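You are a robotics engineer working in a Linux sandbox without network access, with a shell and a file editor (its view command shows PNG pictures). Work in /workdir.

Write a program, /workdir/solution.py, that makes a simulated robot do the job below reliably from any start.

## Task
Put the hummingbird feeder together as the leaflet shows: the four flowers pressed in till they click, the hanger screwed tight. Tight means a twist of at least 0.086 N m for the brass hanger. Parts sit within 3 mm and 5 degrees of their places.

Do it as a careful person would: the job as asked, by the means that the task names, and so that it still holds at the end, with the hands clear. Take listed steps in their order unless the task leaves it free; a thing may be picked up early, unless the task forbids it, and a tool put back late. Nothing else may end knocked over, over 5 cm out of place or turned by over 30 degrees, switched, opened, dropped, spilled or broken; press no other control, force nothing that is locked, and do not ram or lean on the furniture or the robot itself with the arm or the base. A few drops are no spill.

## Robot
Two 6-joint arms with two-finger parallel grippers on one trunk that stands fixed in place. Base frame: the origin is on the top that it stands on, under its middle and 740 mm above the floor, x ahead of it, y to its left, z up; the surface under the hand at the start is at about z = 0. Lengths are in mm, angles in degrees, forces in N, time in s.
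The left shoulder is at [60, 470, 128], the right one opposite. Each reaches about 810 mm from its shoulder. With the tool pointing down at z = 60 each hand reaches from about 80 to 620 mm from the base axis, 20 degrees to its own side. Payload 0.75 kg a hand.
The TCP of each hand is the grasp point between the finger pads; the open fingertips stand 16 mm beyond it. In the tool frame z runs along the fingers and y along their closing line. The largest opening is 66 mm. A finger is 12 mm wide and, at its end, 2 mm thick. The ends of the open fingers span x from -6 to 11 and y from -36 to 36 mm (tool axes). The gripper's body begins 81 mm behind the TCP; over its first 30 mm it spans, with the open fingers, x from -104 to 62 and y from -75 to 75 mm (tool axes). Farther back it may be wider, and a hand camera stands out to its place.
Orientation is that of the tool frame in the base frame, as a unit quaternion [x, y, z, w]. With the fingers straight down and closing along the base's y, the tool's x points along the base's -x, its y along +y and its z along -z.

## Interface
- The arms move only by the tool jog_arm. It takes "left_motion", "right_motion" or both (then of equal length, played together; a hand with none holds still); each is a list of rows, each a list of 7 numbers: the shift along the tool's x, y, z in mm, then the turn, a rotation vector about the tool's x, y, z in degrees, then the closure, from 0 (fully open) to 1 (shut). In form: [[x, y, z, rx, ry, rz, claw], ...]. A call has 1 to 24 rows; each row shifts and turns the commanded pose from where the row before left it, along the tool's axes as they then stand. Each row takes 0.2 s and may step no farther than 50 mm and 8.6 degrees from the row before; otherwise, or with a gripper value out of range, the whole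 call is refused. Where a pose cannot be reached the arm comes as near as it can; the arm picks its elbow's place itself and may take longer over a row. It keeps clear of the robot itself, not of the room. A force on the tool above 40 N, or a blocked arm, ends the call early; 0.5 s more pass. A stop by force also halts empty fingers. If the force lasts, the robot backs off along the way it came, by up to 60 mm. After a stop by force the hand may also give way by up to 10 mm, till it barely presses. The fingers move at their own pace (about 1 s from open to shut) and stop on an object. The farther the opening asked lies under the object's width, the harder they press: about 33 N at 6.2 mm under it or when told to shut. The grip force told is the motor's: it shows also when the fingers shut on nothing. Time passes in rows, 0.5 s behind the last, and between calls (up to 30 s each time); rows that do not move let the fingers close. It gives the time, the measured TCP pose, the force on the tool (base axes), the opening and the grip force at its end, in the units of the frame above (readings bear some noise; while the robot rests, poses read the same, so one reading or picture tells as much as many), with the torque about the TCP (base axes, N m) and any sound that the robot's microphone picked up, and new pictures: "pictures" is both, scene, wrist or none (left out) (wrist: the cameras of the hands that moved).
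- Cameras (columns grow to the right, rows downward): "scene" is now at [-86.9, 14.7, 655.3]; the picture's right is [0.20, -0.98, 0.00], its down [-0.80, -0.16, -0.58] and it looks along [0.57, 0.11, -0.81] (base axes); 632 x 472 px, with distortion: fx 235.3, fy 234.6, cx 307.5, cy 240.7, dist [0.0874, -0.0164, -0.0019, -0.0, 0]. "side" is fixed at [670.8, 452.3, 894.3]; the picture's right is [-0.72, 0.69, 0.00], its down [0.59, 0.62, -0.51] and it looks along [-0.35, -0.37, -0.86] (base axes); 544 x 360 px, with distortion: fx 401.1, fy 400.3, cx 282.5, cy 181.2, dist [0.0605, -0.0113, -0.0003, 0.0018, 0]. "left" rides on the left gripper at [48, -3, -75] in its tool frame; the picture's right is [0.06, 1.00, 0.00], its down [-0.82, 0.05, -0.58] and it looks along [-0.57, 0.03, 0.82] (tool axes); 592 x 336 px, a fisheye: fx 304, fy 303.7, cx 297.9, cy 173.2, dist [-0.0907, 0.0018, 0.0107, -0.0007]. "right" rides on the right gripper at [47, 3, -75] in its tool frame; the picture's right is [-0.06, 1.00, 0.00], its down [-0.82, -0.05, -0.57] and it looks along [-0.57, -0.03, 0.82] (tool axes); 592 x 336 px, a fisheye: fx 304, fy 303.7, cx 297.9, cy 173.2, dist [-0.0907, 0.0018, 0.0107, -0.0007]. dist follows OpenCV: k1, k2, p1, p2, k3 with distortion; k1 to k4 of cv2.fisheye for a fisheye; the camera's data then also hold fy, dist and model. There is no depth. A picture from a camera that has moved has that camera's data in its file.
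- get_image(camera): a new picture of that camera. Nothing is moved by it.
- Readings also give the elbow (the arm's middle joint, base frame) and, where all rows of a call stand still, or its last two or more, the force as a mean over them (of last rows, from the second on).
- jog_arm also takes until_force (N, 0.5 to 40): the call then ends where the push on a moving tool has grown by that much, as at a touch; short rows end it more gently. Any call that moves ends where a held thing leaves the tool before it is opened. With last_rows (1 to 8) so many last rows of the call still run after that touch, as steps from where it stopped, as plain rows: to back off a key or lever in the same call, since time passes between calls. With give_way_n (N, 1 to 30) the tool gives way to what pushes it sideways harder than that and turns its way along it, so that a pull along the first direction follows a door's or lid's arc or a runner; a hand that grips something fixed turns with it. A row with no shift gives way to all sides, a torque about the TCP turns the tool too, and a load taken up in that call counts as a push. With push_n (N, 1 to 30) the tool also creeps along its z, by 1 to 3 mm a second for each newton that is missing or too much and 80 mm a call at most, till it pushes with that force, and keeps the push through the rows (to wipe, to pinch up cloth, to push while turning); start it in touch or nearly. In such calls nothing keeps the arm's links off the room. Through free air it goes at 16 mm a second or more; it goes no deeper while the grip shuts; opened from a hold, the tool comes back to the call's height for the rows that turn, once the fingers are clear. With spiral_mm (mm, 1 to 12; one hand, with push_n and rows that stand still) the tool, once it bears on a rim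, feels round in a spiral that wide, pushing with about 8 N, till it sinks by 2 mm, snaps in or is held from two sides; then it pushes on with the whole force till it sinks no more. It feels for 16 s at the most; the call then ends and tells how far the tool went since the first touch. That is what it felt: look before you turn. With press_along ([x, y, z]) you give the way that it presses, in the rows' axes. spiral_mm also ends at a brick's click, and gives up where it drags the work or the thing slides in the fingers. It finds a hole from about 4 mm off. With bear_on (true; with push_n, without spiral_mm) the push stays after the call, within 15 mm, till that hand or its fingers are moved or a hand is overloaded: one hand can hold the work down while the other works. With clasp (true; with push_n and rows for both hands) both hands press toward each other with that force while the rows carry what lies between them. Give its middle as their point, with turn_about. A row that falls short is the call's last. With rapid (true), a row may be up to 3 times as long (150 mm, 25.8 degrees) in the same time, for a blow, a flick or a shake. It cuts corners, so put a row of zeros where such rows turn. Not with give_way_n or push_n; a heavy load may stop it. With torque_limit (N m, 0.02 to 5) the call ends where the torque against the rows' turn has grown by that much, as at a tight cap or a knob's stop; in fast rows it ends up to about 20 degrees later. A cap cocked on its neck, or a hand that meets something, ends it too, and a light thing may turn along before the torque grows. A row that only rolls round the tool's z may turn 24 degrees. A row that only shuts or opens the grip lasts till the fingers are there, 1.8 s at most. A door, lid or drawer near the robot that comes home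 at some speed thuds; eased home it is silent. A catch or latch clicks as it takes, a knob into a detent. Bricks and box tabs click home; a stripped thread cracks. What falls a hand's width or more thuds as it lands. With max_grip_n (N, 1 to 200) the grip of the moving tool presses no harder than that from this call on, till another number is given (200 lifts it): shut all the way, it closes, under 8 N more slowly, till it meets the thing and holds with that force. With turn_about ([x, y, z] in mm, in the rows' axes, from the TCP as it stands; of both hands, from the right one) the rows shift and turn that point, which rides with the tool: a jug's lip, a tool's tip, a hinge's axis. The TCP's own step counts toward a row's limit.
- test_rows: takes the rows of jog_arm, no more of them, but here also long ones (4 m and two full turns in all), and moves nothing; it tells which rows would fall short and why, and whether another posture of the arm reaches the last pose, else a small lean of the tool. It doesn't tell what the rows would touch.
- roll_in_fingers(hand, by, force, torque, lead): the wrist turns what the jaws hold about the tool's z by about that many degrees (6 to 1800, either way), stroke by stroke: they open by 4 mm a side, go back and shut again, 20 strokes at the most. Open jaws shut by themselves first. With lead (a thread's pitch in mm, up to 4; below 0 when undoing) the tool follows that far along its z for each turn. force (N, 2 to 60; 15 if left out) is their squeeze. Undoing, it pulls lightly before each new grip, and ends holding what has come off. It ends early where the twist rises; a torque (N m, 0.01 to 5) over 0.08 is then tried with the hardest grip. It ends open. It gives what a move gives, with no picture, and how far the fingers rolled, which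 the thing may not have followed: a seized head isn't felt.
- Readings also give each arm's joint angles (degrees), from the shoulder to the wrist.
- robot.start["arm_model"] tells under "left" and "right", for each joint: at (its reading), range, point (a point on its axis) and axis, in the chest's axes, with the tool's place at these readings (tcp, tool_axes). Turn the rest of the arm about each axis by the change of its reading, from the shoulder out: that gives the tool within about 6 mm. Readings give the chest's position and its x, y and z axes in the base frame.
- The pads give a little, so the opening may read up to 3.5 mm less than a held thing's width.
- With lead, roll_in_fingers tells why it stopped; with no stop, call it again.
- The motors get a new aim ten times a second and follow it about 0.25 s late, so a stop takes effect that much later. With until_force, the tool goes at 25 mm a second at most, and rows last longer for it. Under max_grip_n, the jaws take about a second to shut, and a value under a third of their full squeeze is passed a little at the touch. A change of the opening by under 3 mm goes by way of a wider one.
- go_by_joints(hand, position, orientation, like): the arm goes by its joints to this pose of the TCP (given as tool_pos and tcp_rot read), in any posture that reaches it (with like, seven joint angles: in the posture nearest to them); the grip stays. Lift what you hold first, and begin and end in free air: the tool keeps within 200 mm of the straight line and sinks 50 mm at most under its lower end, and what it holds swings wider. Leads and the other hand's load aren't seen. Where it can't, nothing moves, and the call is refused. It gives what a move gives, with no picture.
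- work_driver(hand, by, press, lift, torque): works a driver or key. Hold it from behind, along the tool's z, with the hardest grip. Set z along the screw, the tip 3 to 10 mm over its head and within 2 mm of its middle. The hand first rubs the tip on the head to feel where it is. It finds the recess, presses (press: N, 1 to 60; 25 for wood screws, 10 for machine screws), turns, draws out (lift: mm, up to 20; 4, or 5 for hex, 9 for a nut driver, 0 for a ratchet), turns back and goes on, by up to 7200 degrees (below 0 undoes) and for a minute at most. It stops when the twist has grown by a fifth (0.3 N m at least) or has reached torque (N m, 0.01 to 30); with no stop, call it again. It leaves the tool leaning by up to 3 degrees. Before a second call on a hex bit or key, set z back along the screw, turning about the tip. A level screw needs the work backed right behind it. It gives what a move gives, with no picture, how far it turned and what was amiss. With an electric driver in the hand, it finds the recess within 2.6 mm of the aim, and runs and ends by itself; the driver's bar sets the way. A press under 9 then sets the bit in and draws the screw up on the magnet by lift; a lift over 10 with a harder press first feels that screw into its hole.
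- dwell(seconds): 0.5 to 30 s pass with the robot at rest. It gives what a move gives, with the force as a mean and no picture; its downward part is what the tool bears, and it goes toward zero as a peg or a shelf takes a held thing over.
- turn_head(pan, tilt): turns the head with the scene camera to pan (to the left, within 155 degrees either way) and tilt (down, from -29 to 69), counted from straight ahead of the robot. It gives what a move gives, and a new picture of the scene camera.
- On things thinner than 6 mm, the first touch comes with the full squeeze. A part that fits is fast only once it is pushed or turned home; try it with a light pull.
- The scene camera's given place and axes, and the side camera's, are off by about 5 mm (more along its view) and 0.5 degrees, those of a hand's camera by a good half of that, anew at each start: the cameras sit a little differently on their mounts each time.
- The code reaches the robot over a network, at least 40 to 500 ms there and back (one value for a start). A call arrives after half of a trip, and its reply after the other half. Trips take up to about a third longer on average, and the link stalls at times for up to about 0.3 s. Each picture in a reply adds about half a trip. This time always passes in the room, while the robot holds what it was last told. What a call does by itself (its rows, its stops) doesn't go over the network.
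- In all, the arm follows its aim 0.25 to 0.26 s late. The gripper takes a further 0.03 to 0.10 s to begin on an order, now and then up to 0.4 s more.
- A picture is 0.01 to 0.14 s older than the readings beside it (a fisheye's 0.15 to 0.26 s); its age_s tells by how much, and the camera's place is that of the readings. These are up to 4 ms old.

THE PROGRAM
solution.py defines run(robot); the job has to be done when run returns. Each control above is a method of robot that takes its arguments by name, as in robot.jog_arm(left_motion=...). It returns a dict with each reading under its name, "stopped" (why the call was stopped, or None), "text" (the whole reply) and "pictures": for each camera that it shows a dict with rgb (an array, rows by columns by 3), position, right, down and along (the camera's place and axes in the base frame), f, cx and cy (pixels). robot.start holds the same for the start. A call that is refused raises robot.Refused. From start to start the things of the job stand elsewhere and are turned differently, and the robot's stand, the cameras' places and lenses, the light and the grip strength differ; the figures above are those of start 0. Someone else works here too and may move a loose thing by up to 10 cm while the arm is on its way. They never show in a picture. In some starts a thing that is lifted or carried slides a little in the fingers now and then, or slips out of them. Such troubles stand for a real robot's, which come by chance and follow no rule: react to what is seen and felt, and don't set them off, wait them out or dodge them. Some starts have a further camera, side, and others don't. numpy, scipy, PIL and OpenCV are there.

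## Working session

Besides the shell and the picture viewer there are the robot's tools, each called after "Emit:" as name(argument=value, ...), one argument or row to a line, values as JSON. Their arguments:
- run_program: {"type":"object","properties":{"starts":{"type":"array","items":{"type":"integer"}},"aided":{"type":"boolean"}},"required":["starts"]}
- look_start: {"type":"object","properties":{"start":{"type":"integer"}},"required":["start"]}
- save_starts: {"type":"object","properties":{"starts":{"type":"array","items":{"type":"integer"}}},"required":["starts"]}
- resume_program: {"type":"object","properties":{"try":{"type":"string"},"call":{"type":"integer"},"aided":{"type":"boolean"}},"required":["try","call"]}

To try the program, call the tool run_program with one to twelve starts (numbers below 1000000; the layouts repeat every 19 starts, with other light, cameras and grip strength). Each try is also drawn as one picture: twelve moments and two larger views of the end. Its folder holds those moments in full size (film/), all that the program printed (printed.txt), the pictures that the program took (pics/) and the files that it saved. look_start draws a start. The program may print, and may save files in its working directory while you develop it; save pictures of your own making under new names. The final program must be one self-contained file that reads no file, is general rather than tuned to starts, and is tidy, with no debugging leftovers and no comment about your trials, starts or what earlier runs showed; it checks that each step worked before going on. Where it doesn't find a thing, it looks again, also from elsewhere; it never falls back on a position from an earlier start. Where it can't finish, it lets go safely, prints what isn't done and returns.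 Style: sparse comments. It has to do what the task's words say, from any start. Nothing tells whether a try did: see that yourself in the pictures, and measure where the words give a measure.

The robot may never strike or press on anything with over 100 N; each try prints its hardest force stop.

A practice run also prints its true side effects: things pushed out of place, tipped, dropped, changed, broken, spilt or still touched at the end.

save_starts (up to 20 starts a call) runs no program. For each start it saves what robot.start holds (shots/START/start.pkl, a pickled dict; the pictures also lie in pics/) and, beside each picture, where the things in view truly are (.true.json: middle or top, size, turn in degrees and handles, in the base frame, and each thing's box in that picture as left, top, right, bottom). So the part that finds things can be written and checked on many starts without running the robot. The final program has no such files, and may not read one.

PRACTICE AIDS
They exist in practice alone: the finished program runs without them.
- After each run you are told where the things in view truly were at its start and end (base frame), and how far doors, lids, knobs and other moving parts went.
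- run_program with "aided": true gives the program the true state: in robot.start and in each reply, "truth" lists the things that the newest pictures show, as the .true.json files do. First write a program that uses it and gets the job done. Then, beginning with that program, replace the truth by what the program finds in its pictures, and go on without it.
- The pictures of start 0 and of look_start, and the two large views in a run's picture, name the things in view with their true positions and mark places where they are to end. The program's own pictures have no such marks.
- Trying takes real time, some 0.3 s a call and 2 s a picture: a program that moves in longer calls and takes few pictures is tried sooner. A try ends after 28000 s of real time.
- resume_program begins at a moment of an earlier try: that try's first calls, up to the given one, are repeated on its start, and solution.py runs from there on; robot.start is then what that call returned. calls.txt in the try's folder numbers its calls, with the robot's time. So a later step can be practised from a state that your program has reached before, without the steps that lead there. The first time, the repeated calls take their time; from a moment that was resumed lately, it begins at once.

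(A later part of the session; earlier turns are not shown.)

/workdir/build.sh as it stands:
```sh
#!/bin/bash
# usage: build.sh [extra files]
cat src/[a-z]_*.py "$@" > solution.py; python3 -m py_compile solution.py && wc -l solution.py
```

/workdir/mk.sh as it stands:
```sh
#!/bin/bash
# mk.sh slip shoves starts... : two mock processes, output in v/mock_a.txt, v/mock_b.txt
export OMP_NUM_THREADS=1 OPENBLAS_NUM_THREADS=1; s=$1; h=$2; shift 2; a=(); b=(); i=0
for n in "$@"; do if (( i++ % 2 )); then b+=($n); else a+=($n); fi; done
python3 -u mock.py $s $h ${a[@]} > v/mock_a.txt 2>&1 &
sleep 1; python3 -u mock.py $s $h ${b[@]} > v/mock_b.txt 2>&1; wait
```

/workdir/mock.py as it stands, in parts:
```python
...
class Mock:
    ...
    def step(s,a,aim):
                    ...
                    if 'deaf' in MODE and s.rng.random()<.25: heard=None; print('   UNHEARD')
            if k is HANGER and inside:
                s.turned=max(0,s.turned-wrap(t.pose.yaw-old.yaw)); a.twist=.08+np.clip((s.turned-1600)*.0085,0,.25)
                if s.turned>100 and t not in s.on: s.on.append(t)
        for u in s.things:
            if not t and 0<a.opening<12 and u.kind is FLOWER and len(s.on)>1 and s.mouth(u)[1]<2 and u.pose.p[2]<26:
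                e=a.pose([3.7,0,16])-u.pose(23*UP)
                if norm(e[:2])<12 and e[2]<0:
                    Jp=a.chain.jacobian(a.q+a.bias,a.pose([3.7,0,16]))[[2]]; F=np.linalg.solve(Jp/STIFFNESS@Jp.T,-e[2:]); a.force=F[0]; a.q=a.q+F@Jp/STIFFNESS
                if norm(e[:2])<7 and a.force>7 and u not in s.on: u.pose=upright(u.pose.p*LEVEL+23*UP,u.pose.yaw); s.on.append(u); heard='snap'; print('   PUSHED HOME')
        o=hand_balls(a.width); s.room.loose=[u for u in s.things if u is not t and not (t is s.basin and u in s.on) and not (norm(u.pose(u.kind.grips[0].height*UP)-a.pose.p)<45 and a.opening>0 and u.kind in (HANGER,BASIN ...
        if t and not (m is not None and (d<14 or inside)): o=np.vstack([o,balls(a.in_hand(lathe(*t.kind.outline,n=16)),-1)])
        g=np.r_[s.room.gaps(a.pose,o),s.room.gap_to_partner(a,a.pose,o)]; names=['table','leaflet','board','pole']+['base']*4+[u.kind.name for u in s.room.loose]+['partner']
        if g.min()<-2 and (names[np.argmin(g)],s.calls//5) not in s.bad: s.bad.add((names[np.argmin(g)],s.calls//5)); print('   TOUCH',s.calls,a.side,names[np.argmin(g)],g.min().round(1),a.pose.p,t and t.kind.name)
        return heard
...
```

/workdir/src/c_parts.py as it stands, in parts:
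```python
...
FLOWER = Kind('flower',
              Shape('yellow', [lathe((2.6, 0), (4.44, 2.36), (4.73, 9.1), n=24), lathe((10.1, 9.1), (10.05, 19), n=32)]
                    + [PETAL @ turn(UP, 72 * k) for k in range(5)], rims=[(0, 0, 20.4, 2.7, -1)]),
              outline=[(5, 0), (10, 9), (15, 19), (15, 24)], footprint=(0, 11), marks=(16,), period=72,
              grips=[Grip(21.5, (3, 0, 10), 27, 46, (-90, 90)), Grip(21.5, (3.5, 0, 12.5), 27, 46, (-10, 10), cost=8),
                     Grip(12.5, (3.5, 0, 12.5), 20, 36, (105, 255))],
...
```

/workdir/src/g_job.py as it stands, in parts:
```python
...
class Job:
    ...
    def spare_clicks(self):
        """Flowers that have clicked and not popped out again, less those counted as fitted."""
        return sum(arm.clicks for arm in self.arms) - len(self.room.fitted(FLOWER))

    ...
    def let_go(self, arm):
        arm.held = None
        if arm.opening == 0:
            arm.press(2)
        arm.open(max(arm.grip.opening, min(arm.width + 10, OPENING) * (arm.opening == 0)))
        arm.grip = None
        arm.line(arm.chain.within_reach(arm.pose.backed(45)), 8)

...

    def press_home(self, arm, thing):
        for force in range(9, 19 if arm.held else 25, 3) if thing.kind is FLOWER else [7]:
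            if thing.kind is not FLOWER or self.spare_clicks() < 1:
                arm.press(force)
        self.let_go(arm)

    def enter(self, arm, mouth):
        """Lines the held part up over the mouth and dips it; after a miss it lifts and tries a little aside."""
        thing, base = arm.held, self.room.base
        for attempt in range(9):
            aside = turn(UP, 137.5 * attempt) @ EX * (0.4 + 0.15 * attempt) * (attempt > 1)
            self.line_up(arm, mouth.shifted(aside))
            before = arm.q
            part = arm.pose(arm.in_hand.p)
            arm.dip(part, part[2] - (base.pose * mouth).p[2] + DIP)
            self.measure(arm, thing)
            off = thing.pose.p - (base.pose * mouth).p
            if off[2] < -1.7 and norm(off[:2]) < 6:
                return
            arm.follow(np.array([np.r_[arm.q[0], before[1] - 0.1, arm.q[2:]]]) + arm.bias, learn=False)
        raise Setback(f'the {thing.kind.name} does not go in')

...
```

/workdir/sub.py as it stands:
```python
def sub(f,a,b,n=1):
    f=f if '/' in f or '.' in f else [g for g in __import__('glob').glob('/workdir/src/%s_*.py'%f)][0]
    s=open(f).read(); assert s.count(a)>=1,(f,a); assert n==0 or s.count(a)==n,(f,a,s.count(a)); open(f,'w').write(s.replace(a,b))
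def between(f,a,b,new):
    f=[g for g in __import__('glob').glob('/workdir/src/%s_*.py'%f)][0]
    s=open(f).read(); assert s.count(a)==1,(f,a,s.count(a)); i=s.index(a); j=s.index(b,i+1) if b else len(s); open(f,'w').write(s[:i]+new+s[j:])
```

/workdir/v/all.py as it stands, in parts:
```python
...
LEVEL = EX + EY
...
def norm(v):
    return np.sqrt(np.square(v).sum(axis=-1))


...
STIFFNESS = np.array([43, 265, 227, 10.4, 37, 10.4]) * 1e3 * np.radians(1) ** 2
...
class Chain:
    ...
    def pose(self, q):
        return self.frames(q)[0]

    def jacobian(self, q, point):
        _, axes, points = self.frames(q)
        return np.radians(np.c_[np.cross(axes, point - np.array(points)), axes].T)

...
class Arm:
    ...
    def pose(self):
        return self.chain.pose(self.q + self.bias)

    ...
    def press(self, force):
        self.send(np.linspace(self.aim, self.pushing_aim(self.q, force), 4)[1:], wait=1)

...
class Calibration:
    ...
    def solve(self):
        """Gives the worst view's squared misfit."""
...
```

```bash
cd /workdir && grep -l "make_fast flower" runs/*/notes.txt; for f in $(grep -l "make_fast flower" runs/01[5-9]*/notes.txt); do echo $f; grep -A22 "make_fast flower" $f | grep -v -E "locate" | cut -c1-200; done | head -90
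```

```text
runs/016_start121/notes.txt
runs/016_start126/notes.txt
runs/016_start128/notes.txt
runs/016_start131/notes.txt
runs/017_start204/notes.txt
runs/019_start3016/notes.txt
runs/016_start121/notes.txt
[277 415s p107]  make_fast flower<187.7 50.2 23.0 y164 t0.4> .. <2 poses>
[277 415s p107]   reach_for left flower<187.7 50.2 23.0 y164 t0.4> grip23 <189.6 46.9 62.0 y119 t180.0>
[278 420s p107]    travel -> left <189.6 46.9 122.0 y119 t180.0> err [ 0.8 -1.   1.1  0.1  0.  -0. ] [-72.   18.9  85.   -0.7  78.2 -11.9]
[280 422s p108]    line -> left <182.1 44.5 90.4 y119 t180.0> err [ 0.6 -0.1 -0.8  0.1 -0.1  0. ] F [ 0.7 -1.4  2.3]
[282 424s p109]    line -> left <182.0 44.2 66.8 y119 t180.0> err [-0.  -0.2 -0.8  0.1 -0.1 -0. ] F [ 0.7 -1.7  3.3]
[283 425s p109]    >> heard: snap
[283 425s p109]   press -> left 9 <182.0 44.2 64.4 y119 t180.0> F [-0.3  1.4  4.5] snap
[283 425s p109]   let_go left
[284 426s p109]    open -> left 10 9.60
[285 428s p109]    line -> left <182.0 44.1 109.4 y119 t180.0> err [ 0.2  0.4 -1.3  0.  -0.2 -0. ] F [ 0.2  0.7 -3.9]
[286 432s p109]   travel -> right <142.0 -129.7 170.8 y-103 t150.0> err [-0.5  2.3 -0.3 -0.  -0.   0.3] [ 75.9 -17.7 124.8   2.   43.4   0.9]
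[286 432s p109]   accept left flower<180.2 47.6 27.8 y168 t0.4> 4
[288 432s p111]    measure -> flower<180.9 46.4 24.0 y168 t0.9> cover<214.9 13.1 19.6 y45 t0.0> rel <-0.7 47.6 4.4 y123 t0.9> (true [180.  47.  35.] 114.00 0 (23.00 47.00) err [ 0.4 -0.4  1.3]) (true 
[288 432s p111] advance ant guard cup
[288 432s p111]  survey ant guard cup
[289 436s p111]   travel -> right <299.9 -470.0 228.1 y180 t180.0> err [-0.9  0.3  0.2 -0.1 -0.  -0.4] [ -0.3 -22.8 112.7   1.4  90.5   2.6]
[290 441s p111]   travel -> left <299.9 470.0 228.1 y180 t180.0> err [ 0.7 -0.4  1.4 -0.2 -0.4 -0.1] [  0.9 -22.4 112.6  -0.9  91.5   0.4]
runs/016_start126/notes.txt
[166 258s p60]  make_fast flower<175.8 22.0 27.9 y45 t0.8> .. <2 poses>
[166 258s p60]   reach_for right flower<175.8 22.0 27.9 y45 t0.8> grip23 <179.2 21.9 66.9 y-180 t180.0>
[167 264s p60]    travel -> left <300.1 470.1 227.9 y180 t180.0> err [ 2.4  2.3 -1.3  0.1 -0.1  0.5] [  0.7 -21.5 112.2   2.4  91.8  -1.8]
[168 268s p60]    travel -> right <179.2 21.9 126.9 y-180 t180.0> err [ 1.5 -1.7  1.9  0.3  0.2  0. ] [75.2 31.1 64.1  2.9 85.  74.6]
[170 270s p61]    line -> right <178.3 20.0 90.2 y-180 t180.0> err [ 3.5 -1.9  0.2 -0.2 -0.1 -0. ] F [1.7 0.2 0.9]
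[172 272s p62]    line -> right <178.7 19.6 66.3 y-180 t180.0> err [ 1.6 -1.  -1.1 -0.2  0.  -0.1] F [ 0.  -3.5  1.9]
[173 273s p62]    >> heard: snap
[173 273s p62]   press -> right 9 <180.8 18.4 64.4 y-180 t179.7> F [-1.2 -2.6  3.8] snap
[173 273s p62]   let_go right
[174 274s p62]    open -> right 10 9.30
[175 276s p62]    line -> right <180.6 18.6 109.4 y-180 t179.7> err [-0.6  1.2 -0.5  0.2  0.2  0.1] F [-0.1  1.4 -2.5]
[176 281s p62]   travel -> left <182.3 186.4 137.1 y89 t145.0> err [ 0.3  1.4 -0.2  0.1 -0.1  0.1] [-53.5 -22.6 137.8 -29.5  42.7  55.1]
[176 281s p62]   accept right flower<175.0 19.0 27.3 y44 t1.6> 4
[178 281s p64]    measure -> flower<176.8 19.9 23.6 y45 t2.7> cover<222.2 31.9 19.6 y-75 t0.0> rel <-0.4 -47.0 4.0 y119 t2.7> (true [176.  22.  35.] -153.00 0 (23.00 47.00) err [ 0.7 -1.7  0.9]) (true
[178 281s p64] advance flower
[178 281s p64]  survey flower
[179 285s p64]   travel -> left <300.1 470.1 227.9 y180 t180.0> err [ 0.5 -2.   0.8 -0.2  0.  -0.4] [ -0.2 -21.8 112.    2.1  92.3  -1.9]
runs/016_start128/notes.txt
[172 314s p65]  make_fast flower<223.9 24.7 23.0 y43 t0.3> .. <2 poses>
[172 314s p65]   reach_for right flower<223.9 24.7 23.0 y43 t0.3> grip23 <224.9 28.1 62.0 y-107 t180.0>
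[173 320s p65]    travel -> right <224.9 28.1 122.0 y-107 t180.0> err [-2.  -0.6  1.  -0.1  0.1  0.1] [73.5 36.7 55.7 -3.6 86.6  1.9]
[175 322s p66]    line -> right <224.8 22.9 90.2 y-107 t180.0> err [ 1.  -0.5  0.9 -0.1  0.2 -0.2] F [ 2.6 11.   0.8]
[177 325s p67]    line -> right <224.5 23.3 67.3 y-107 t180.0> err [ 2.1 -0.3  1.  -0.2 -0.2 -0.5] F [1.5 1.3 2. ]
[178 327s p67]   press -> right 9 <225.2 22.2 66.3 y-108 t179.7> F [1.4 1.5 3.9] 
[179 328s p67]    >> heard: snap
[179 328s p67]   press -> right 12 <225.5 21.9 65.3 y-108 t179.6> F [ 1.6  5.6 11.1] snap
[179 328s p67]   let_go right
[180 329s p67]    open -> right 10 9.80
[181 332s p67]    line -> right <225.8 21.9 110.3 y-108 t179.6> err [ 0.2  0.5 -0.8  0.2 -0.1 -0. ] F [ 0.1  2.2 -3.4]
[182 336s p67]   travel -> left <121.2 172.8 171.7 y125 t150.0> err [ 0.5  0.6 -0.9  0.2 -0.   0.2] [-89.8 -24.6 130.6  24.5  50.9 -44.3]
[182 336s p67]   accept right flower<223.3 19.9 28.3 y39 t0.5> 4
[184 336s p69]    measure -> flower<223.3 17.9 26.2 y39 t2.1> cover<214.8 66.3 19.6 y-80 t0.0> rel <49.1 -0.4 6.6 y118 t2.1> (true [224.  20.  35.] -160.00 0 (23.00 47.00) err [-0.  -1.3  3.5]) (true 
[184 336s p69] advance flower
[184 336s p69]  survey flower
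[185 341s p69]   travel -> left <300.0 470.0 227.8 y180 t180.0> err [ 0.3  0.4 -0.7 -0.1 -0.3 -0.2] [ -0.7 -22.2 112.8   3.3  89.4   0.1]
runs/016_start131/notes.txt
[201 318s p80]  make_fast flower<258.8 -57.4 28.0 y13 t1.2> .. <2 poses>
[201 318s p80]   reach_for right flower<258.8 -57.4 28.0 y13 t1.2> grip23 <257.1 -54.6 67.0 y-62 t180.0>
[202 323s p80]    travel -> right <257.1 -54.6 127.0 y-62 t180.0> err [ 1.4  1.8  0.3  0.1 -0.2 -0.5] [ 66.1  22.3  78.8  -3.   78.1 -52.2]
[204 326s p81]    line -> right <258.7 -52.6 89.4 y-62 t180.0> err [-0.6 -1.  -0.9 -0.2 -0.  -0.1] F [0.  0.4 1.5]
[206 328s p82]    line -> right <258.5 -52.5 65.8 y-62 t180.0> err [ 0.   0.  -0.5 -0.2  0.  -0. ] F [0.3 0.4 4.1]
[207 329s p82]    >> heard: snap
[207 329s p82]   press -> right 9 <258.7 -52.7 64.4 y-63 t179.8> F [0.7 1.  7.7] snap
[207 329s p82]   let_go right
[208 330s p82]    open -> right 10 10.00
[209 332s p82]    line -> right <259.0 -52.6 109.4 y-63 t179.7> err [-0.3  0.2 -1.2  0.1  0.  -0.1] F [ 0.1  1.2 -3.8]
[210 336s p82]   travel -> left <201.0 119.0 167.8 y111 t150.0> err [ 0.8  0.9 -0.7  0.2 -0.1  0. ] [-67.  -12.4 120.7  -1.7  43.    3.4]
[210 336s p82]   accept right flower<260.1 -55.2 26.8 y12 t1.3> 4
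[212 336s p84]    measure -> flower<259.6 -55.1 23.9 y12 t2.9> cover<260.6 -8.1 19.6 y0 t0.0> rel <-1.0 -47.0 4.3 y12 t2.9> (true [260. -56.  35.] 31.00 0 (23.00 47.00) err [0.7 0.7 1.2]) (true [260. 
[212 336s p84] advance flower
[212 336s p84]  survey flower
[213 340s p84]   travel -> left <299.9 469.9 228.1 y180 t180.0> err [-0.1  0.4 -0.1 -0.1 -0.2  0.1] [  0.8 -22.6 112.8  -0.9  90.8   1.5]
[214 344s p84]   travel -> right <299.9 -470.1 228.1 y180 t180.0> err [-0.2 -1.  -0.8 -0.1  0.1  0.2] [  1.3 -22.1 112.4  -3.   89.2   0.1]
runs/017_start204/notes.txt
[138 210s p52]  make_fast flower<164.8 57.5 23.0 y87 t0.1> .. <2 poses>
[138 210s p52]   reach_for right flower<164.8 57.5 23.0 y87 t0.1> grip23 <168.5 57.2 62.0 y177 t180.0>
[139 216s p52]    travel -> right <168.5 57.2 122.0 y177 t180.0> err [-0.9  2.2 -2.5  0.3  0.2 -0. ] [80.1 41.  48.8 -3.4 88.7 84.2]
[141 218s p53]    line -> right <171.8 49.0 91.8 y177 t180.0> err [ 2.4 -0.3  0.2 -0.1  0.2 -0.1] F [ 1.5 10.  -0.5]
[143 219s p54]    line -> right <172.3 48.2 68.7 y177 t180.0> err [ 2.4  0.2  0.8 -0.2  0.  -0.2] F [0.4 1.2 2.3]
[144 221s p54]    >> heard: snap
[144 221s p54]   press -> right 9 <173.8 47.6 66.0 y177 t179.6> F [1.4 5.2 4.6] snap
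[144 221s p54]   let_go right
[145 222s p54]    open -> right 10 10.60
[146 224s p54]    line -> right <174.0 47.6 110.9 y177 t179.6> err [-0.1 -1.2 -0.8 -0.1  0.1  0.2] F [ 0.1  0.2 -3.1]
[147 228s p54]   travel -> left <171.5 212.8 140.9 y89 t145.0> err [ 0.1 -1.  -0.7  0.1 -0.1 -0.2] [-52.8 -28.7 141.7 -28.   43.3  57.1]
[147 228s p54]   accept right flower<168.4 48.7 29.7 y74 t1.0> 4
[149 228s p56]    measure -> flower<169.7 48.1 24.0 y74 t0.7> cover<214.7 63.2 19.6 y-70 t0.0> rel <-0.8 -47.5 4.4 y145 t0.7> (true [170.  48.  35.] -124.00 0 (23.00 47.00) err [-0.2  0.6  1.3]) (true
[149 228s p56] advance flower
[149 228s p56]  survey flower
[150 233s p56]   travel -> left <300.0 469.9 227.9 y180 t180.0> err [-0.8 -2.7  1.1 -0.  -0.2 -0. ] [ -1.5 -22.4 112.6   3.3  89.9  -0.8]
[151 238s p56]   travel -> right <300.0 -470.1 227.9 y180 t180.0> err [-1.8 -0.8 -0.5 -0.4 -0.3 -0.2] [  1.8 -22.4 112.4  -4.   88.4   3.3]
```

```bash
cd /workdir && cat t44.py | head -30; for f in runs/01[5-9]*/notes.txt; do grep -A1 "heard: snap" $f | grep -v heard | grep -v '^--' | sed -E 's/.*(press -> \w+ [0-9]+|line ->|dip ->|nudge ->|open ->).*/\1/; s/(left|right) //'; done | sort | uniq -c
```

```text
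# dev: per flower mount: in-hand depth history, fingertip clearance, presses, outcome
import re,sys,glob,numpy as np,pickle,collections
out=[]; H=collections.Counter()
for d in sorted(sum([glob.glob('runs/%s_start*'%b) for b in sys.argv[1:]],[])):
    try:
        for c in pickle.load(open(d+'/log.pkl','rb'))['log']:
            h=c.get('r',{}).get('heard')
            if h: H[c['call'],repr(h)]+=1
    except Exception as e: pass
    cur=None
    for l in open(d+'/notes.txt'):
        if re.search(r'close_on \w+ flower',l): cur=dict(d=d[5:],z=[],press=[],ev='',up=re.search(r' t([\d.]+)>',l)[1],mount=False); 
        if cur is None: continue
        m=re.search(r'check_hold -> \w+ flower .* in hand <(\S+) (\S+) (\S+) y\S+ t(\S+)> w (\S+)',l)
        if m: cur['z'].append([float(x) for x in m.groups()])
        if ' mount ' in l: cur['mount']=True; out.append(cur)
        m=re.search(r'press -> \w+ (\d+)',l)
        if m and int(m[1])>2: cur['press'].append(int(m[1]))
        if 'heard' in l: cur['ev']+=l.split('heard: ')[1].strip()+' '
        if 'SETBACK' in l: cur['ev']+='SETBACK'; cur=None
        elif ' advance ' in l: cur=None
print(H)
for c in out:
    x,y,z,t,w=c['z'][-1]; lean=np.radians(180-t); # finger tip corner height above the flower's origin
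    ax=-np.array([x-3,y,z-8]); ax/=np.linalg.norm(ax)
    c['depth']=np.linalg.norm([x-3,y,z-8]); c['tip']=min((np.array([tx,ty,16])-[x,y,z])@ax for tx in(-1.2,8.7) for ty in (-w/2-1.8,w/2+1.8))-9.1
for c in sorted(out,key=lambda c:c['tip'])[:40]:
    print(c['d'],'stance',c['up'],'z',[q[2] for q in c['z']],'last',c['z'][-1],'tip %.1f'%c['tip'],c['press'],c['ev'])
print(len(out)); print([(c['d'],round(c['tip'],1),c['press'],c['ev']) for c in out if c['ev']!='snap '])
      6 dip ->
    147 line ->
      2 press -> 12
      2 press -> 18
      1 press -> 2
     34 press -> 9
```

```bash
cd /workdir && python - <<'EOF'
from sub import *
between('g',"    def press_home(","    def enter(",'''    def press_home(self, arm, thing):
        if thing.kind is not FLOWER:
            arm.press(7)
        for force in (9, 12, 15, 18):
            if thing.kind is FLOWER and self.spare_clicks() < 1:
                arm.press(force)
        self.let_go(arm)

''')
sub('mock.py',"""                    Jp=a.chain.jacobian(a.q+a.bias,a.pose([3.7,0,16]))[[2]]; F=np.linalg.solve(Jp/STIFFNESS@Jp.T,-e[2:]); a.force=F[0]; a.q=a.q+F@Jp/STIFFNESS
""","""                    if not hasattr(u,'stick'): u.stick=e*LEVEL
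                    Jp=a.chain.jacobian(a.q+a.bias,a.pose([3.7,0,16]))[:3]; F=np.linalg.solve(Jp/STIFFNESS@Jp.T,u.stick-e); a.force=F[2]; a.q=a.q+F@Jp/STIFFNESS; e=u.stick
                elif e[2]>0 and norm(e[:2])<12: u.__dict__.pop('stick',0)
""")
EOF
./build.sh && python t38.py; MODE=poplate,noclick timeout 280 ./mk.sh 0 0 16 21; grep -v -E "grasp|put |table.*hanger" v/mock_a.txt v/mock_b.txt | cut -c1-170;  timeout 290 ./mk.sh 0.02 1 7 10 29 33; grep -v -E "grasp|put |table.*hanger|is in, seen" v/mock_a.txt v/mock_b.txt | cut -c1-170
```

```text
1822 solution.py
Counter({110: 61, 120: 3})
v/mock_a.txt:== start 16
v/mock_a.txt:Setback: the views of the basin do not agree
v/mock_a.txt:The cover is in, seen 0.6 mm from its place.
v/mock_a.txt:The flower is in, seen 0.1 mm from its place.
v/mock_a.txt:The flower is in, seen 0.1 mm from its place.
v/mock_a.txt:   POP
v/mock_a.txt:The flower is in, seen 2.0 mm from its place.
v/mock_a.txt:A click is lacking.
v/mock_a.txt:   PUSHED HOME
v/mock_a.txt:The flower is in, seen 0.2 mm from its place.
v/mock_a.txt:The flower is in, seen 0.3 mm from its place.
v/mock_a.txt:   POP
v/mock_a.txt:The ant guard cup is in, seen 0.2 mm from its place.
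v/mock_a.txt:A click is lacking.
v/mock_a.txt:The flower is in, seen 0.4 mm from its place.
v/mock_a.txt:A click is lacking.
v/mock_a.txt:   PUSHED HOME
v/mock_a.txt:The flower is in, seen 0.4 mm from its place.
v/mock_a.txt:   TOUCH 330 left hanger -15.9 [228.59  -1.46 136.92] None
v/mock_a.txt:Setback: the hanger is not properly gripped
v/mock_a.txt:The hanger is in, seen 0.5 mm from its place.
v/mock_a.txt:== end 16 on 8 turned 1650 clock 866 calls 370 pics 180 real 53 bias err 0.44
v/mock_b.txt:== start 21
v/mock_b.txt:The cover is in, seen 0.3 mm from its place.
v/mock_b.txt:   POP
v/mock_b.txt:The flower is in, seen 2.1 mm from its place.
v/mock_b.txt:A click is lacking.
v/mock_b.txt:   PUSHED HOME
v/mock_b.txt:The flower is in, seen 0.2 mm from its place.
v/mock_b.txt:The flower is in, seen 0.1 mm from its place.
v/mock_b.txt:The flower is in, seen 0.1 mm from its place.
v/mock_b.txt:   NO CLICK
v/mock_b.txt:The flower is in, seen 2.0 mm from its place.
v/mock_b.txt:A click is lacking.
v/mock_b.txt:   PUSHED HOME
v/mock_b.txt:The flower is in, seen 0.2 mm from its place.
v/mock_b.txt:   POP
v/mock_b.txt:The ant guard cup is in, seen 0.2 mm from its place.
v/mock_b.txt:A click is lacking.
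v/mock_b.txt:The flower is in, seen 0.3 mm from its place.
v/mock_b.txt:A click is lacking.
v/mock_b.txt:   PUSHED HOME
v/mock_b.txt:The flower is in, seen 0.3 mm from its place.
v/mock_b.txt:The hanger is in, seen 0.1 mm from its place.
v/mock_b.txt:== end 21 on 8 turned 1636 clock 806 calls 349 pics 161 real 51 bias err 0.35
v/mock_a.txt:== start 7
v/mock_a.txt:   SLIP OUT cover
v/mock_a.txt:Setback: the left arm stopped: the held thing left the tool
v/mock_a.txt:   SHOVE basin
v/mock_a.txt:Setback: the cover is not to be seen
v/mock_a.txt:   SLIP OUT flower
v/mock_a.txt:Setback: the right arm stopped: the held thing left the tool
v/mock_a.txt:   SLIDE
v/mock_a.txt:   SLIDE
v/mock_a.txt:== end 7 on 8 turned 1633 clock 747 calls 328 pics 155 real 42 bias err 0.42
v/mock_a.txt:== start 29
v/mock_a.txt:   SLIDE
v/mock_a.txt:   SLIDE
v/mock_a.txt:   SHOVE basin
v/mock_a.txt:Setback: the basin is not to be seen
v/mock_a.txt:   SLIP OUT flower
v/mock_a.txt:Setback: the left arm stopped: the held thing left the tool
v/mock_a.txt:   SLIDE
v/mock_a.txt:   SLIDE
v/mock_a.txt:   SLIDE
v/mock_a.txt:   SLIDE
v/mock_a.txt:== end 29 on 8 turned 1631 clock 788 calls 344 pics 163 real 48 bias err 0.45
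v/mock_b.txt:== start 10
v/mock_b.txt:   SHOVE basin
v/mock_b.txt:Setback: the basin is not properly gripped
v/mock_b.txt:   SLIDE
v/mock_b.txt:   SLIP OUT basin
v/mock_b.txt:Setback: the right arm stopped: the held thing left the tool
v/mock_b.txt:   TOUCH 111 right basin -3.0 [221.58   3.32  71.22] None
v/mock_b.txt:   SLIP OUT flower
v/mock_b.txt:Setback: the right arm stopped: the held thing left the tool
v/mock_b.txt:   TOUCH 155 right flower -7.0 [196.06 -40.87  59.69] None
v/mock_b.txt:   PUSHED HOME
v/mock_b.txt:   SLIP OUT hanger
v/mock_b.txt:Setback: the right arm stopped: the held thing left the tool
v/mock_b.txt:   SLIP OUT hanger
v/mock_b.txt:Setback: the right arm stopped: the held thing left the tool
v/mock_b.txt:Setback: the hanger is not where it was
v/mock_b.txt:Setback: the hanger is not where it was
v/mock_b.txt:Setback: the hanger is not where it was
v/mock_b.txt:Setback: the hanger is not where it was
v/mock_b.txt:Setback: the hanger is not where it was
v/mock_b.txt:Setback: the hanger is not where it was
v/mock_b.txt:Setback: the hanger is not where it was
v/mock_b.txt:Setback: the hanger is not where it was
v/mock_b.txt:Setback: the hanger is not where it was
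v/mock_b.txt:Setback: the hanger is not where it was
v/mock_b.txt:Not done: hanger
v/mock_b.txt:== end 10 on 7 turned 0 clock 996 calls 386 pics 240 real 109 bias err 0.4
v/mock_b.txt:== start 33
v/mock_b.txt:   SHOVE basin
v/mock_b.txt:   SLIP OUT cover
v/mock_b.txt:Setback: the left arm stopped: the held thing left the tool
v/mock_b.txt:   TOUCH 45 left cover -4.6 [232.36  96.86  39.49] None
v/mock_b.txt:   SLIDE
v/mock_b.txt:   SLIP OUT flower
v/mock_b.txt:Setback: the right arm stopped: the held thing left the tool
v/mock_b.txt:   TOUCH 80 right flower -3.3 [  91.7  -199.25   62.52] None
v/mock_b.txt:   PUSHED HOME
v/mock_b.txt:   SLIDE
v/mock_b.txt:   SLIDE
v/mock_b.txt:   SLIDE
v/mock_b.txt:   SLIDE
v/mock_b.txt:Setback: no clear way for the left arm
v/mock_b.txt:== end 33 on 8 turned 1634 clock 736 calls 318 pics 144 real 40 bias err 0.42
```

```bash
cd /workdir && grep -n -B22 -A6 "not properly" v/m16/notes.txt | cut -c1-190 | tail -42; echo; grep -n -m3 -B14 "hanger is not where" v/m10/notes.txt | cut -c1-190
```

```text
747-[462 749s p160]    open -> left 50 50.00
748-[464 752s p161]     locate -> p161 cover fit<230.9 -1.4 18.0 y-60 t0.4> 0.98/335
749-[464 752s p161]    follow_feeder -> hanger<230.9 -1.4 72.3 y-40 t0.0> 
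750-[465 754s p161]    line -> left <230.9 -1.4 134.3 y140 t180.0> err [-0.2  0.4  0.7 -0.   0.1  0.1] F [0 0 0]
751-[465 754s p161]    close_on left hanger<230.9 -1.4 72.3 y-40 t0.0>
752-[466 755s p161]     open -> left 0 4.70
753-[466 755s p161]    stroke left hanger<230.9 -1.4 72.3 y-40 t0.0>
754-[467 757s p161]     tw 0.55 0.07 [230.3  -1.  134.8] F [0.  0.  5.3] 4.70
755-[468 759s p161]     tw 30.53 0.07 [230.6  -0.9 134.7] F [0.  0.  5.3] 4.70
756-[469 761s p161]     tw 60.56 0.08 [230.9  -0.8 134.7] F [0.  0.  5.6] 4.70
757-[470 762s p161]     tw 90.56 0.11 [231.1  -1.  134.6] F [0.  0.  5.9] 4.70
758-[471 764s p161]     tw 120.47 0.13 [231.2  -1.2 134.5] F [0.  0.  5.6] 4.70
759-[472 766s p161]     tw 149.83 0.09 [231.3  -1.4 134.4] F [0.  0.  6.3] 4.70
760-[473 768s p161]     tw 149.89 0.06 [231.5  -1.4 134.4] F [0.  0.  5.8] 4.70
761-[473 768s p161]    press -> left 2 <231.5 -1.4 134.4 y-39 t179.9> F [0.  0.  5.8] -1
762-[474 769s p161]    open -> left 50 50.00
763-[476 772s p162]     locate -> p162 cover fit<231.0 -1.3 18.0 y-60 t0.2> 0.98/347
764-[476 772s p162]    follow_feeder -> hanger<231.0 -1.3 71.9 y141 t0.0> 
765-[477 774s p162]    line -> left <231.0 -1.3 133.9 y140 t180.0> err [-0.8 -0.2  0.8 -0.   0.  -0.1] F [0 0 0]
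766-[477 774s p162]    close_on left hanger<231.0 -1.3 71.9 y141 t0.0>
767-[478 775s p162]     open -> left 0 0
768-[478 775s p162]     forget hanger<231.0 -1.3 71.9 y141 t0.0>
769:[478 775s p162]     SETBACK the hanger is not properly gripped
770-[478 775s p162] recover left
771-[478 775s p162]  let_go left
772-[479 776s p162]    tw -29.82 0.10 [231.5  -2.4 135.1] F [0 0 0] 0
773-[479 776s p162]   press -> left 2 <231.5 -2.4 135.1 y140 t179.7> F [0 0 0] -1
774-[480 777s p162]   open -> left 36 36.00
775-[481 780s p162]   line -> left <231.4 -2.2 180.1 y140 t179.7> err [-0.1  0.4 -0.7  0.2  0.2  0. ] F [0 0 0]

608-[362 590s p135]    travel -> left <434.0 303.9 128.7 y156 t150.0> err [-0.7 -1.1 -0.7  0.2  0.3 -0.2] [-23.1  -3.7 120.1  -0.5  35.   -0.6]
609-[363 590s p136]   inspect [693. 105.  12.] (flower hanger)
610-[364 593s p136]    travel -> left <552.7 141.7 128.7 y165 t150.0> err [ 0.8  1.6  0.3 -0.  -0.1  0.1] [-36.1  30.4  70.9  13.3  52.4 -28.6]
611-[365 593s p137]   inspect [663. 105.  12.] (flower hanger)
612-[366 595s p137]    travel -> left <538.5 179.5 128.7 y149 t150.0> err [ 0.1 -1.6 -0.7 -0.1 -0.  -0. ] [-30.3  23.   83.3  -0.6  44.7  -0.5]
613-[367 595s p138]   inspect [221.9   2.9  40.5] (flower hanger)
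614-[368 599s p138]    travel -> left <183.1 112.5 137.2 y109 t150.0> err [ 0.4 -0.2  0.4 -0.1 -0.   0.1] [-69.9 -10.3 125.4  -0.6  35.8  -0.5]
615-[369 599s p139]    recognise -> [ 288. -138.   12.] (p139 hanger fit<231.7 -1.5 29.4 y-147 t2.2> 0.68/73)
616-[369 599s p139]    register -> hanger<231.7 -1.5 29.4 y-147 t2.2> 
617-[369 599s p139]  plan -> 0 (grip66 0) <221.4 2.6 70.3 y0 t0.0> <221.4 2.6 132.3 y90 t180.0> True
618-[369 599s p139]  reach_for left hanger<231.7 -1.5 29.4 y-147 t2.2> grip66 <232.2 -4.0 91.3 y33 t180.0>
619-[370 602s p139]   travel -> left <232.2 -4.0 151.3 y33 t180.0> err [-0.4 -0.4  0.4 -0.2 -0.   0. ] [-69.   30.6  61.1  -0.7  89.2  77. ]
620-[371 602s p140]   locate -> p140 hanger fit<231.7 -1.5 32.0 y-147 t2.2> 0.00/0
621-[371 602s p140]   forget hanger<231.7 -1.5 29.4 y-147 t2.2>
622:[371 602s p140]   SETBACK the hanger is not where it was
--
640-[384 625s p145]    travel -> left <548.0 104.2 128.7 y-180 t150.0> err [-0.2  0.7  0.3  0.   0.1  0. ] [-42.2  38.7  56.5  21.6  64.9 -49.5]
641-[385 625s p146]   inspect [663. 105.  12.] (flower hanger)
642-[386 626s p146]    travel -> left <528.7 107.0 140.9 y179 t155.0> err [ 0.3  0.5 -2.   0.2  0.1 -0. ] [-42.1  37.1  55.9  16.9  70.1 -45.8]
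643-[387 626s p147]   inspect [232.   -3.   69.8] (flower hanger)
644-[388 631s p147]    travel -> right <252.8 -108.4 175.5 y-80 t155.0> err [-0.6 -0.7 -1.  -0.3  0.   0.1] [ 53.6  -0.7 105.3  23.3  59.5 -50.9]
645-[389 631s p148]    recognise -> [204. 171.  12.] None
646-[389 631s p148]    recognise -> [228.  18.  12.] (p148 hanger fit<231.0 -0.2 31.8 y30 t0.1> 0.74/67)
647-[389 631s p148]    register -> hanger<231.0 -0.2 31.8 y30 t0.1> 
648-[389 631s p148]  plan -> 1 (grip66 0) <221.4 2.6 70.3 y0 t0.0> <221.4 2.6 132.3 y-150 t180.0> True
649-[389 631s p148]  reach_for right hanger<231.0 -0.2 31.8 y30 t0.1> grip66 <231.0 -0.2 93.8 y30 t180.0>
650-[390 635s p148]   travel -> left <299.9 469.9 228.0 y180 t180.0> err [ 0.2 -0.2  0.1 -0.  -0.  -0. ] [  1.  -22.4 113.3  -0.7  90.2  -0.3]
651-[391 639s p148]   travel -> right <231.0 -0.2 153.8 y30 t180.0> err [ 1.2 -0.1 -0.3  0.1  0.  -0.2] [  70.1   29.6   62.2    2.8   88.2 -136.6]
652-[392 639s p149]   locate -> p149 hanger fit<231.0 -0.2 32.0 y30 t0.1> 0.00/0
653-[392 639s p149]   forget hanger<231.0 -0.2 31.8 y30 t0.1>
654:[392 639s p149]   SETBACK the hanger is not where it was
--
672-[406 664s p154]    travel -> left <552.7 141.7 128.7 y165 t150.0> err [-0.5  1.   0.1  0.2  0.1 -0.1] [-36.2  30.4  70.9  13.2  52.7 -28.4]
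673-[407 664s p155]   inspect [663. 105.  12.] (flower hanger)
674-[408 666s p155]    travel -> left <538.5 179.5 128.7 y149 t150.0> err [ 0.7 -2.1  0.8 -0.3 -0.3 -0.1] [-30.3  22.9  83.3  -0.6  44.5  -0.5]
675-[409 666s p156]   inspect [231.   -0.2  72.3] (flower hanger)
676-[410 671s p156]    travel -> right <171.5 -89.7 177.9 y-125 t155.0> err [ 0.1 -1.6 -0.9 -0.4  0.   0.1] [ 78.7  -6.3 111.2  -9.3  53.   32. ]
677-[411 671s p157]    recognise -> [333. 135.  12.] None
678-[411 671s p157]    recognise -> [300.  87.  12.] (p157 hanger fit<230.9 -0.7 32.0 y29 t0.2> 0.74/48)
679-[411 671s p157]    register -> hanger<230.9 -0.7 32.0 y29 t0.2> 
680-[411 671s p157]  plan -> 1 (grip66 0) <221.4 2.6 70.3 y0 t0.0> <221.4 2.6 132.3 y-105 t180.0> True
681-[411 671s p157]  reach_for right hanger<230.9 -0.7 32.0 y29 t0.2> grip66 <230.7 -0.8 94.0 y29 t180.0>
682-[412 675s p157]   travel -> left <299.9 469.9 228.0 y180 t180.0> err [-0.3 -0.1  0.  -0.   0.1  0.1] [  1.1 -22.5 113.3  -0.7  90.3  -0.4]
683-[413 680s p157]   travel -> right <230.7 -0.8 154.0 y29 t180.0> err [-1.3 -1.   0.  -0.5 -0.  -0.1] [  70.4   29.4   62.3    2.6   88.7 -135.8]
684-[414 680s p158]   locate -> p158 hanger fit<230.9 -0.7 32.0 y29 t0.2> 0.00/0
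685-[414 680s p158]   forget hanger<230.9 -0.7 32.0 y29 t0.2>
686:[414 680s p158]   SETBACK the hanger is not where it was
```

```bash
cd /workdir && rm -rf old/src_020 && cp -r src old/src_020 && ./build.sh exp/logger.py
```

```text
1960 solution.py
```

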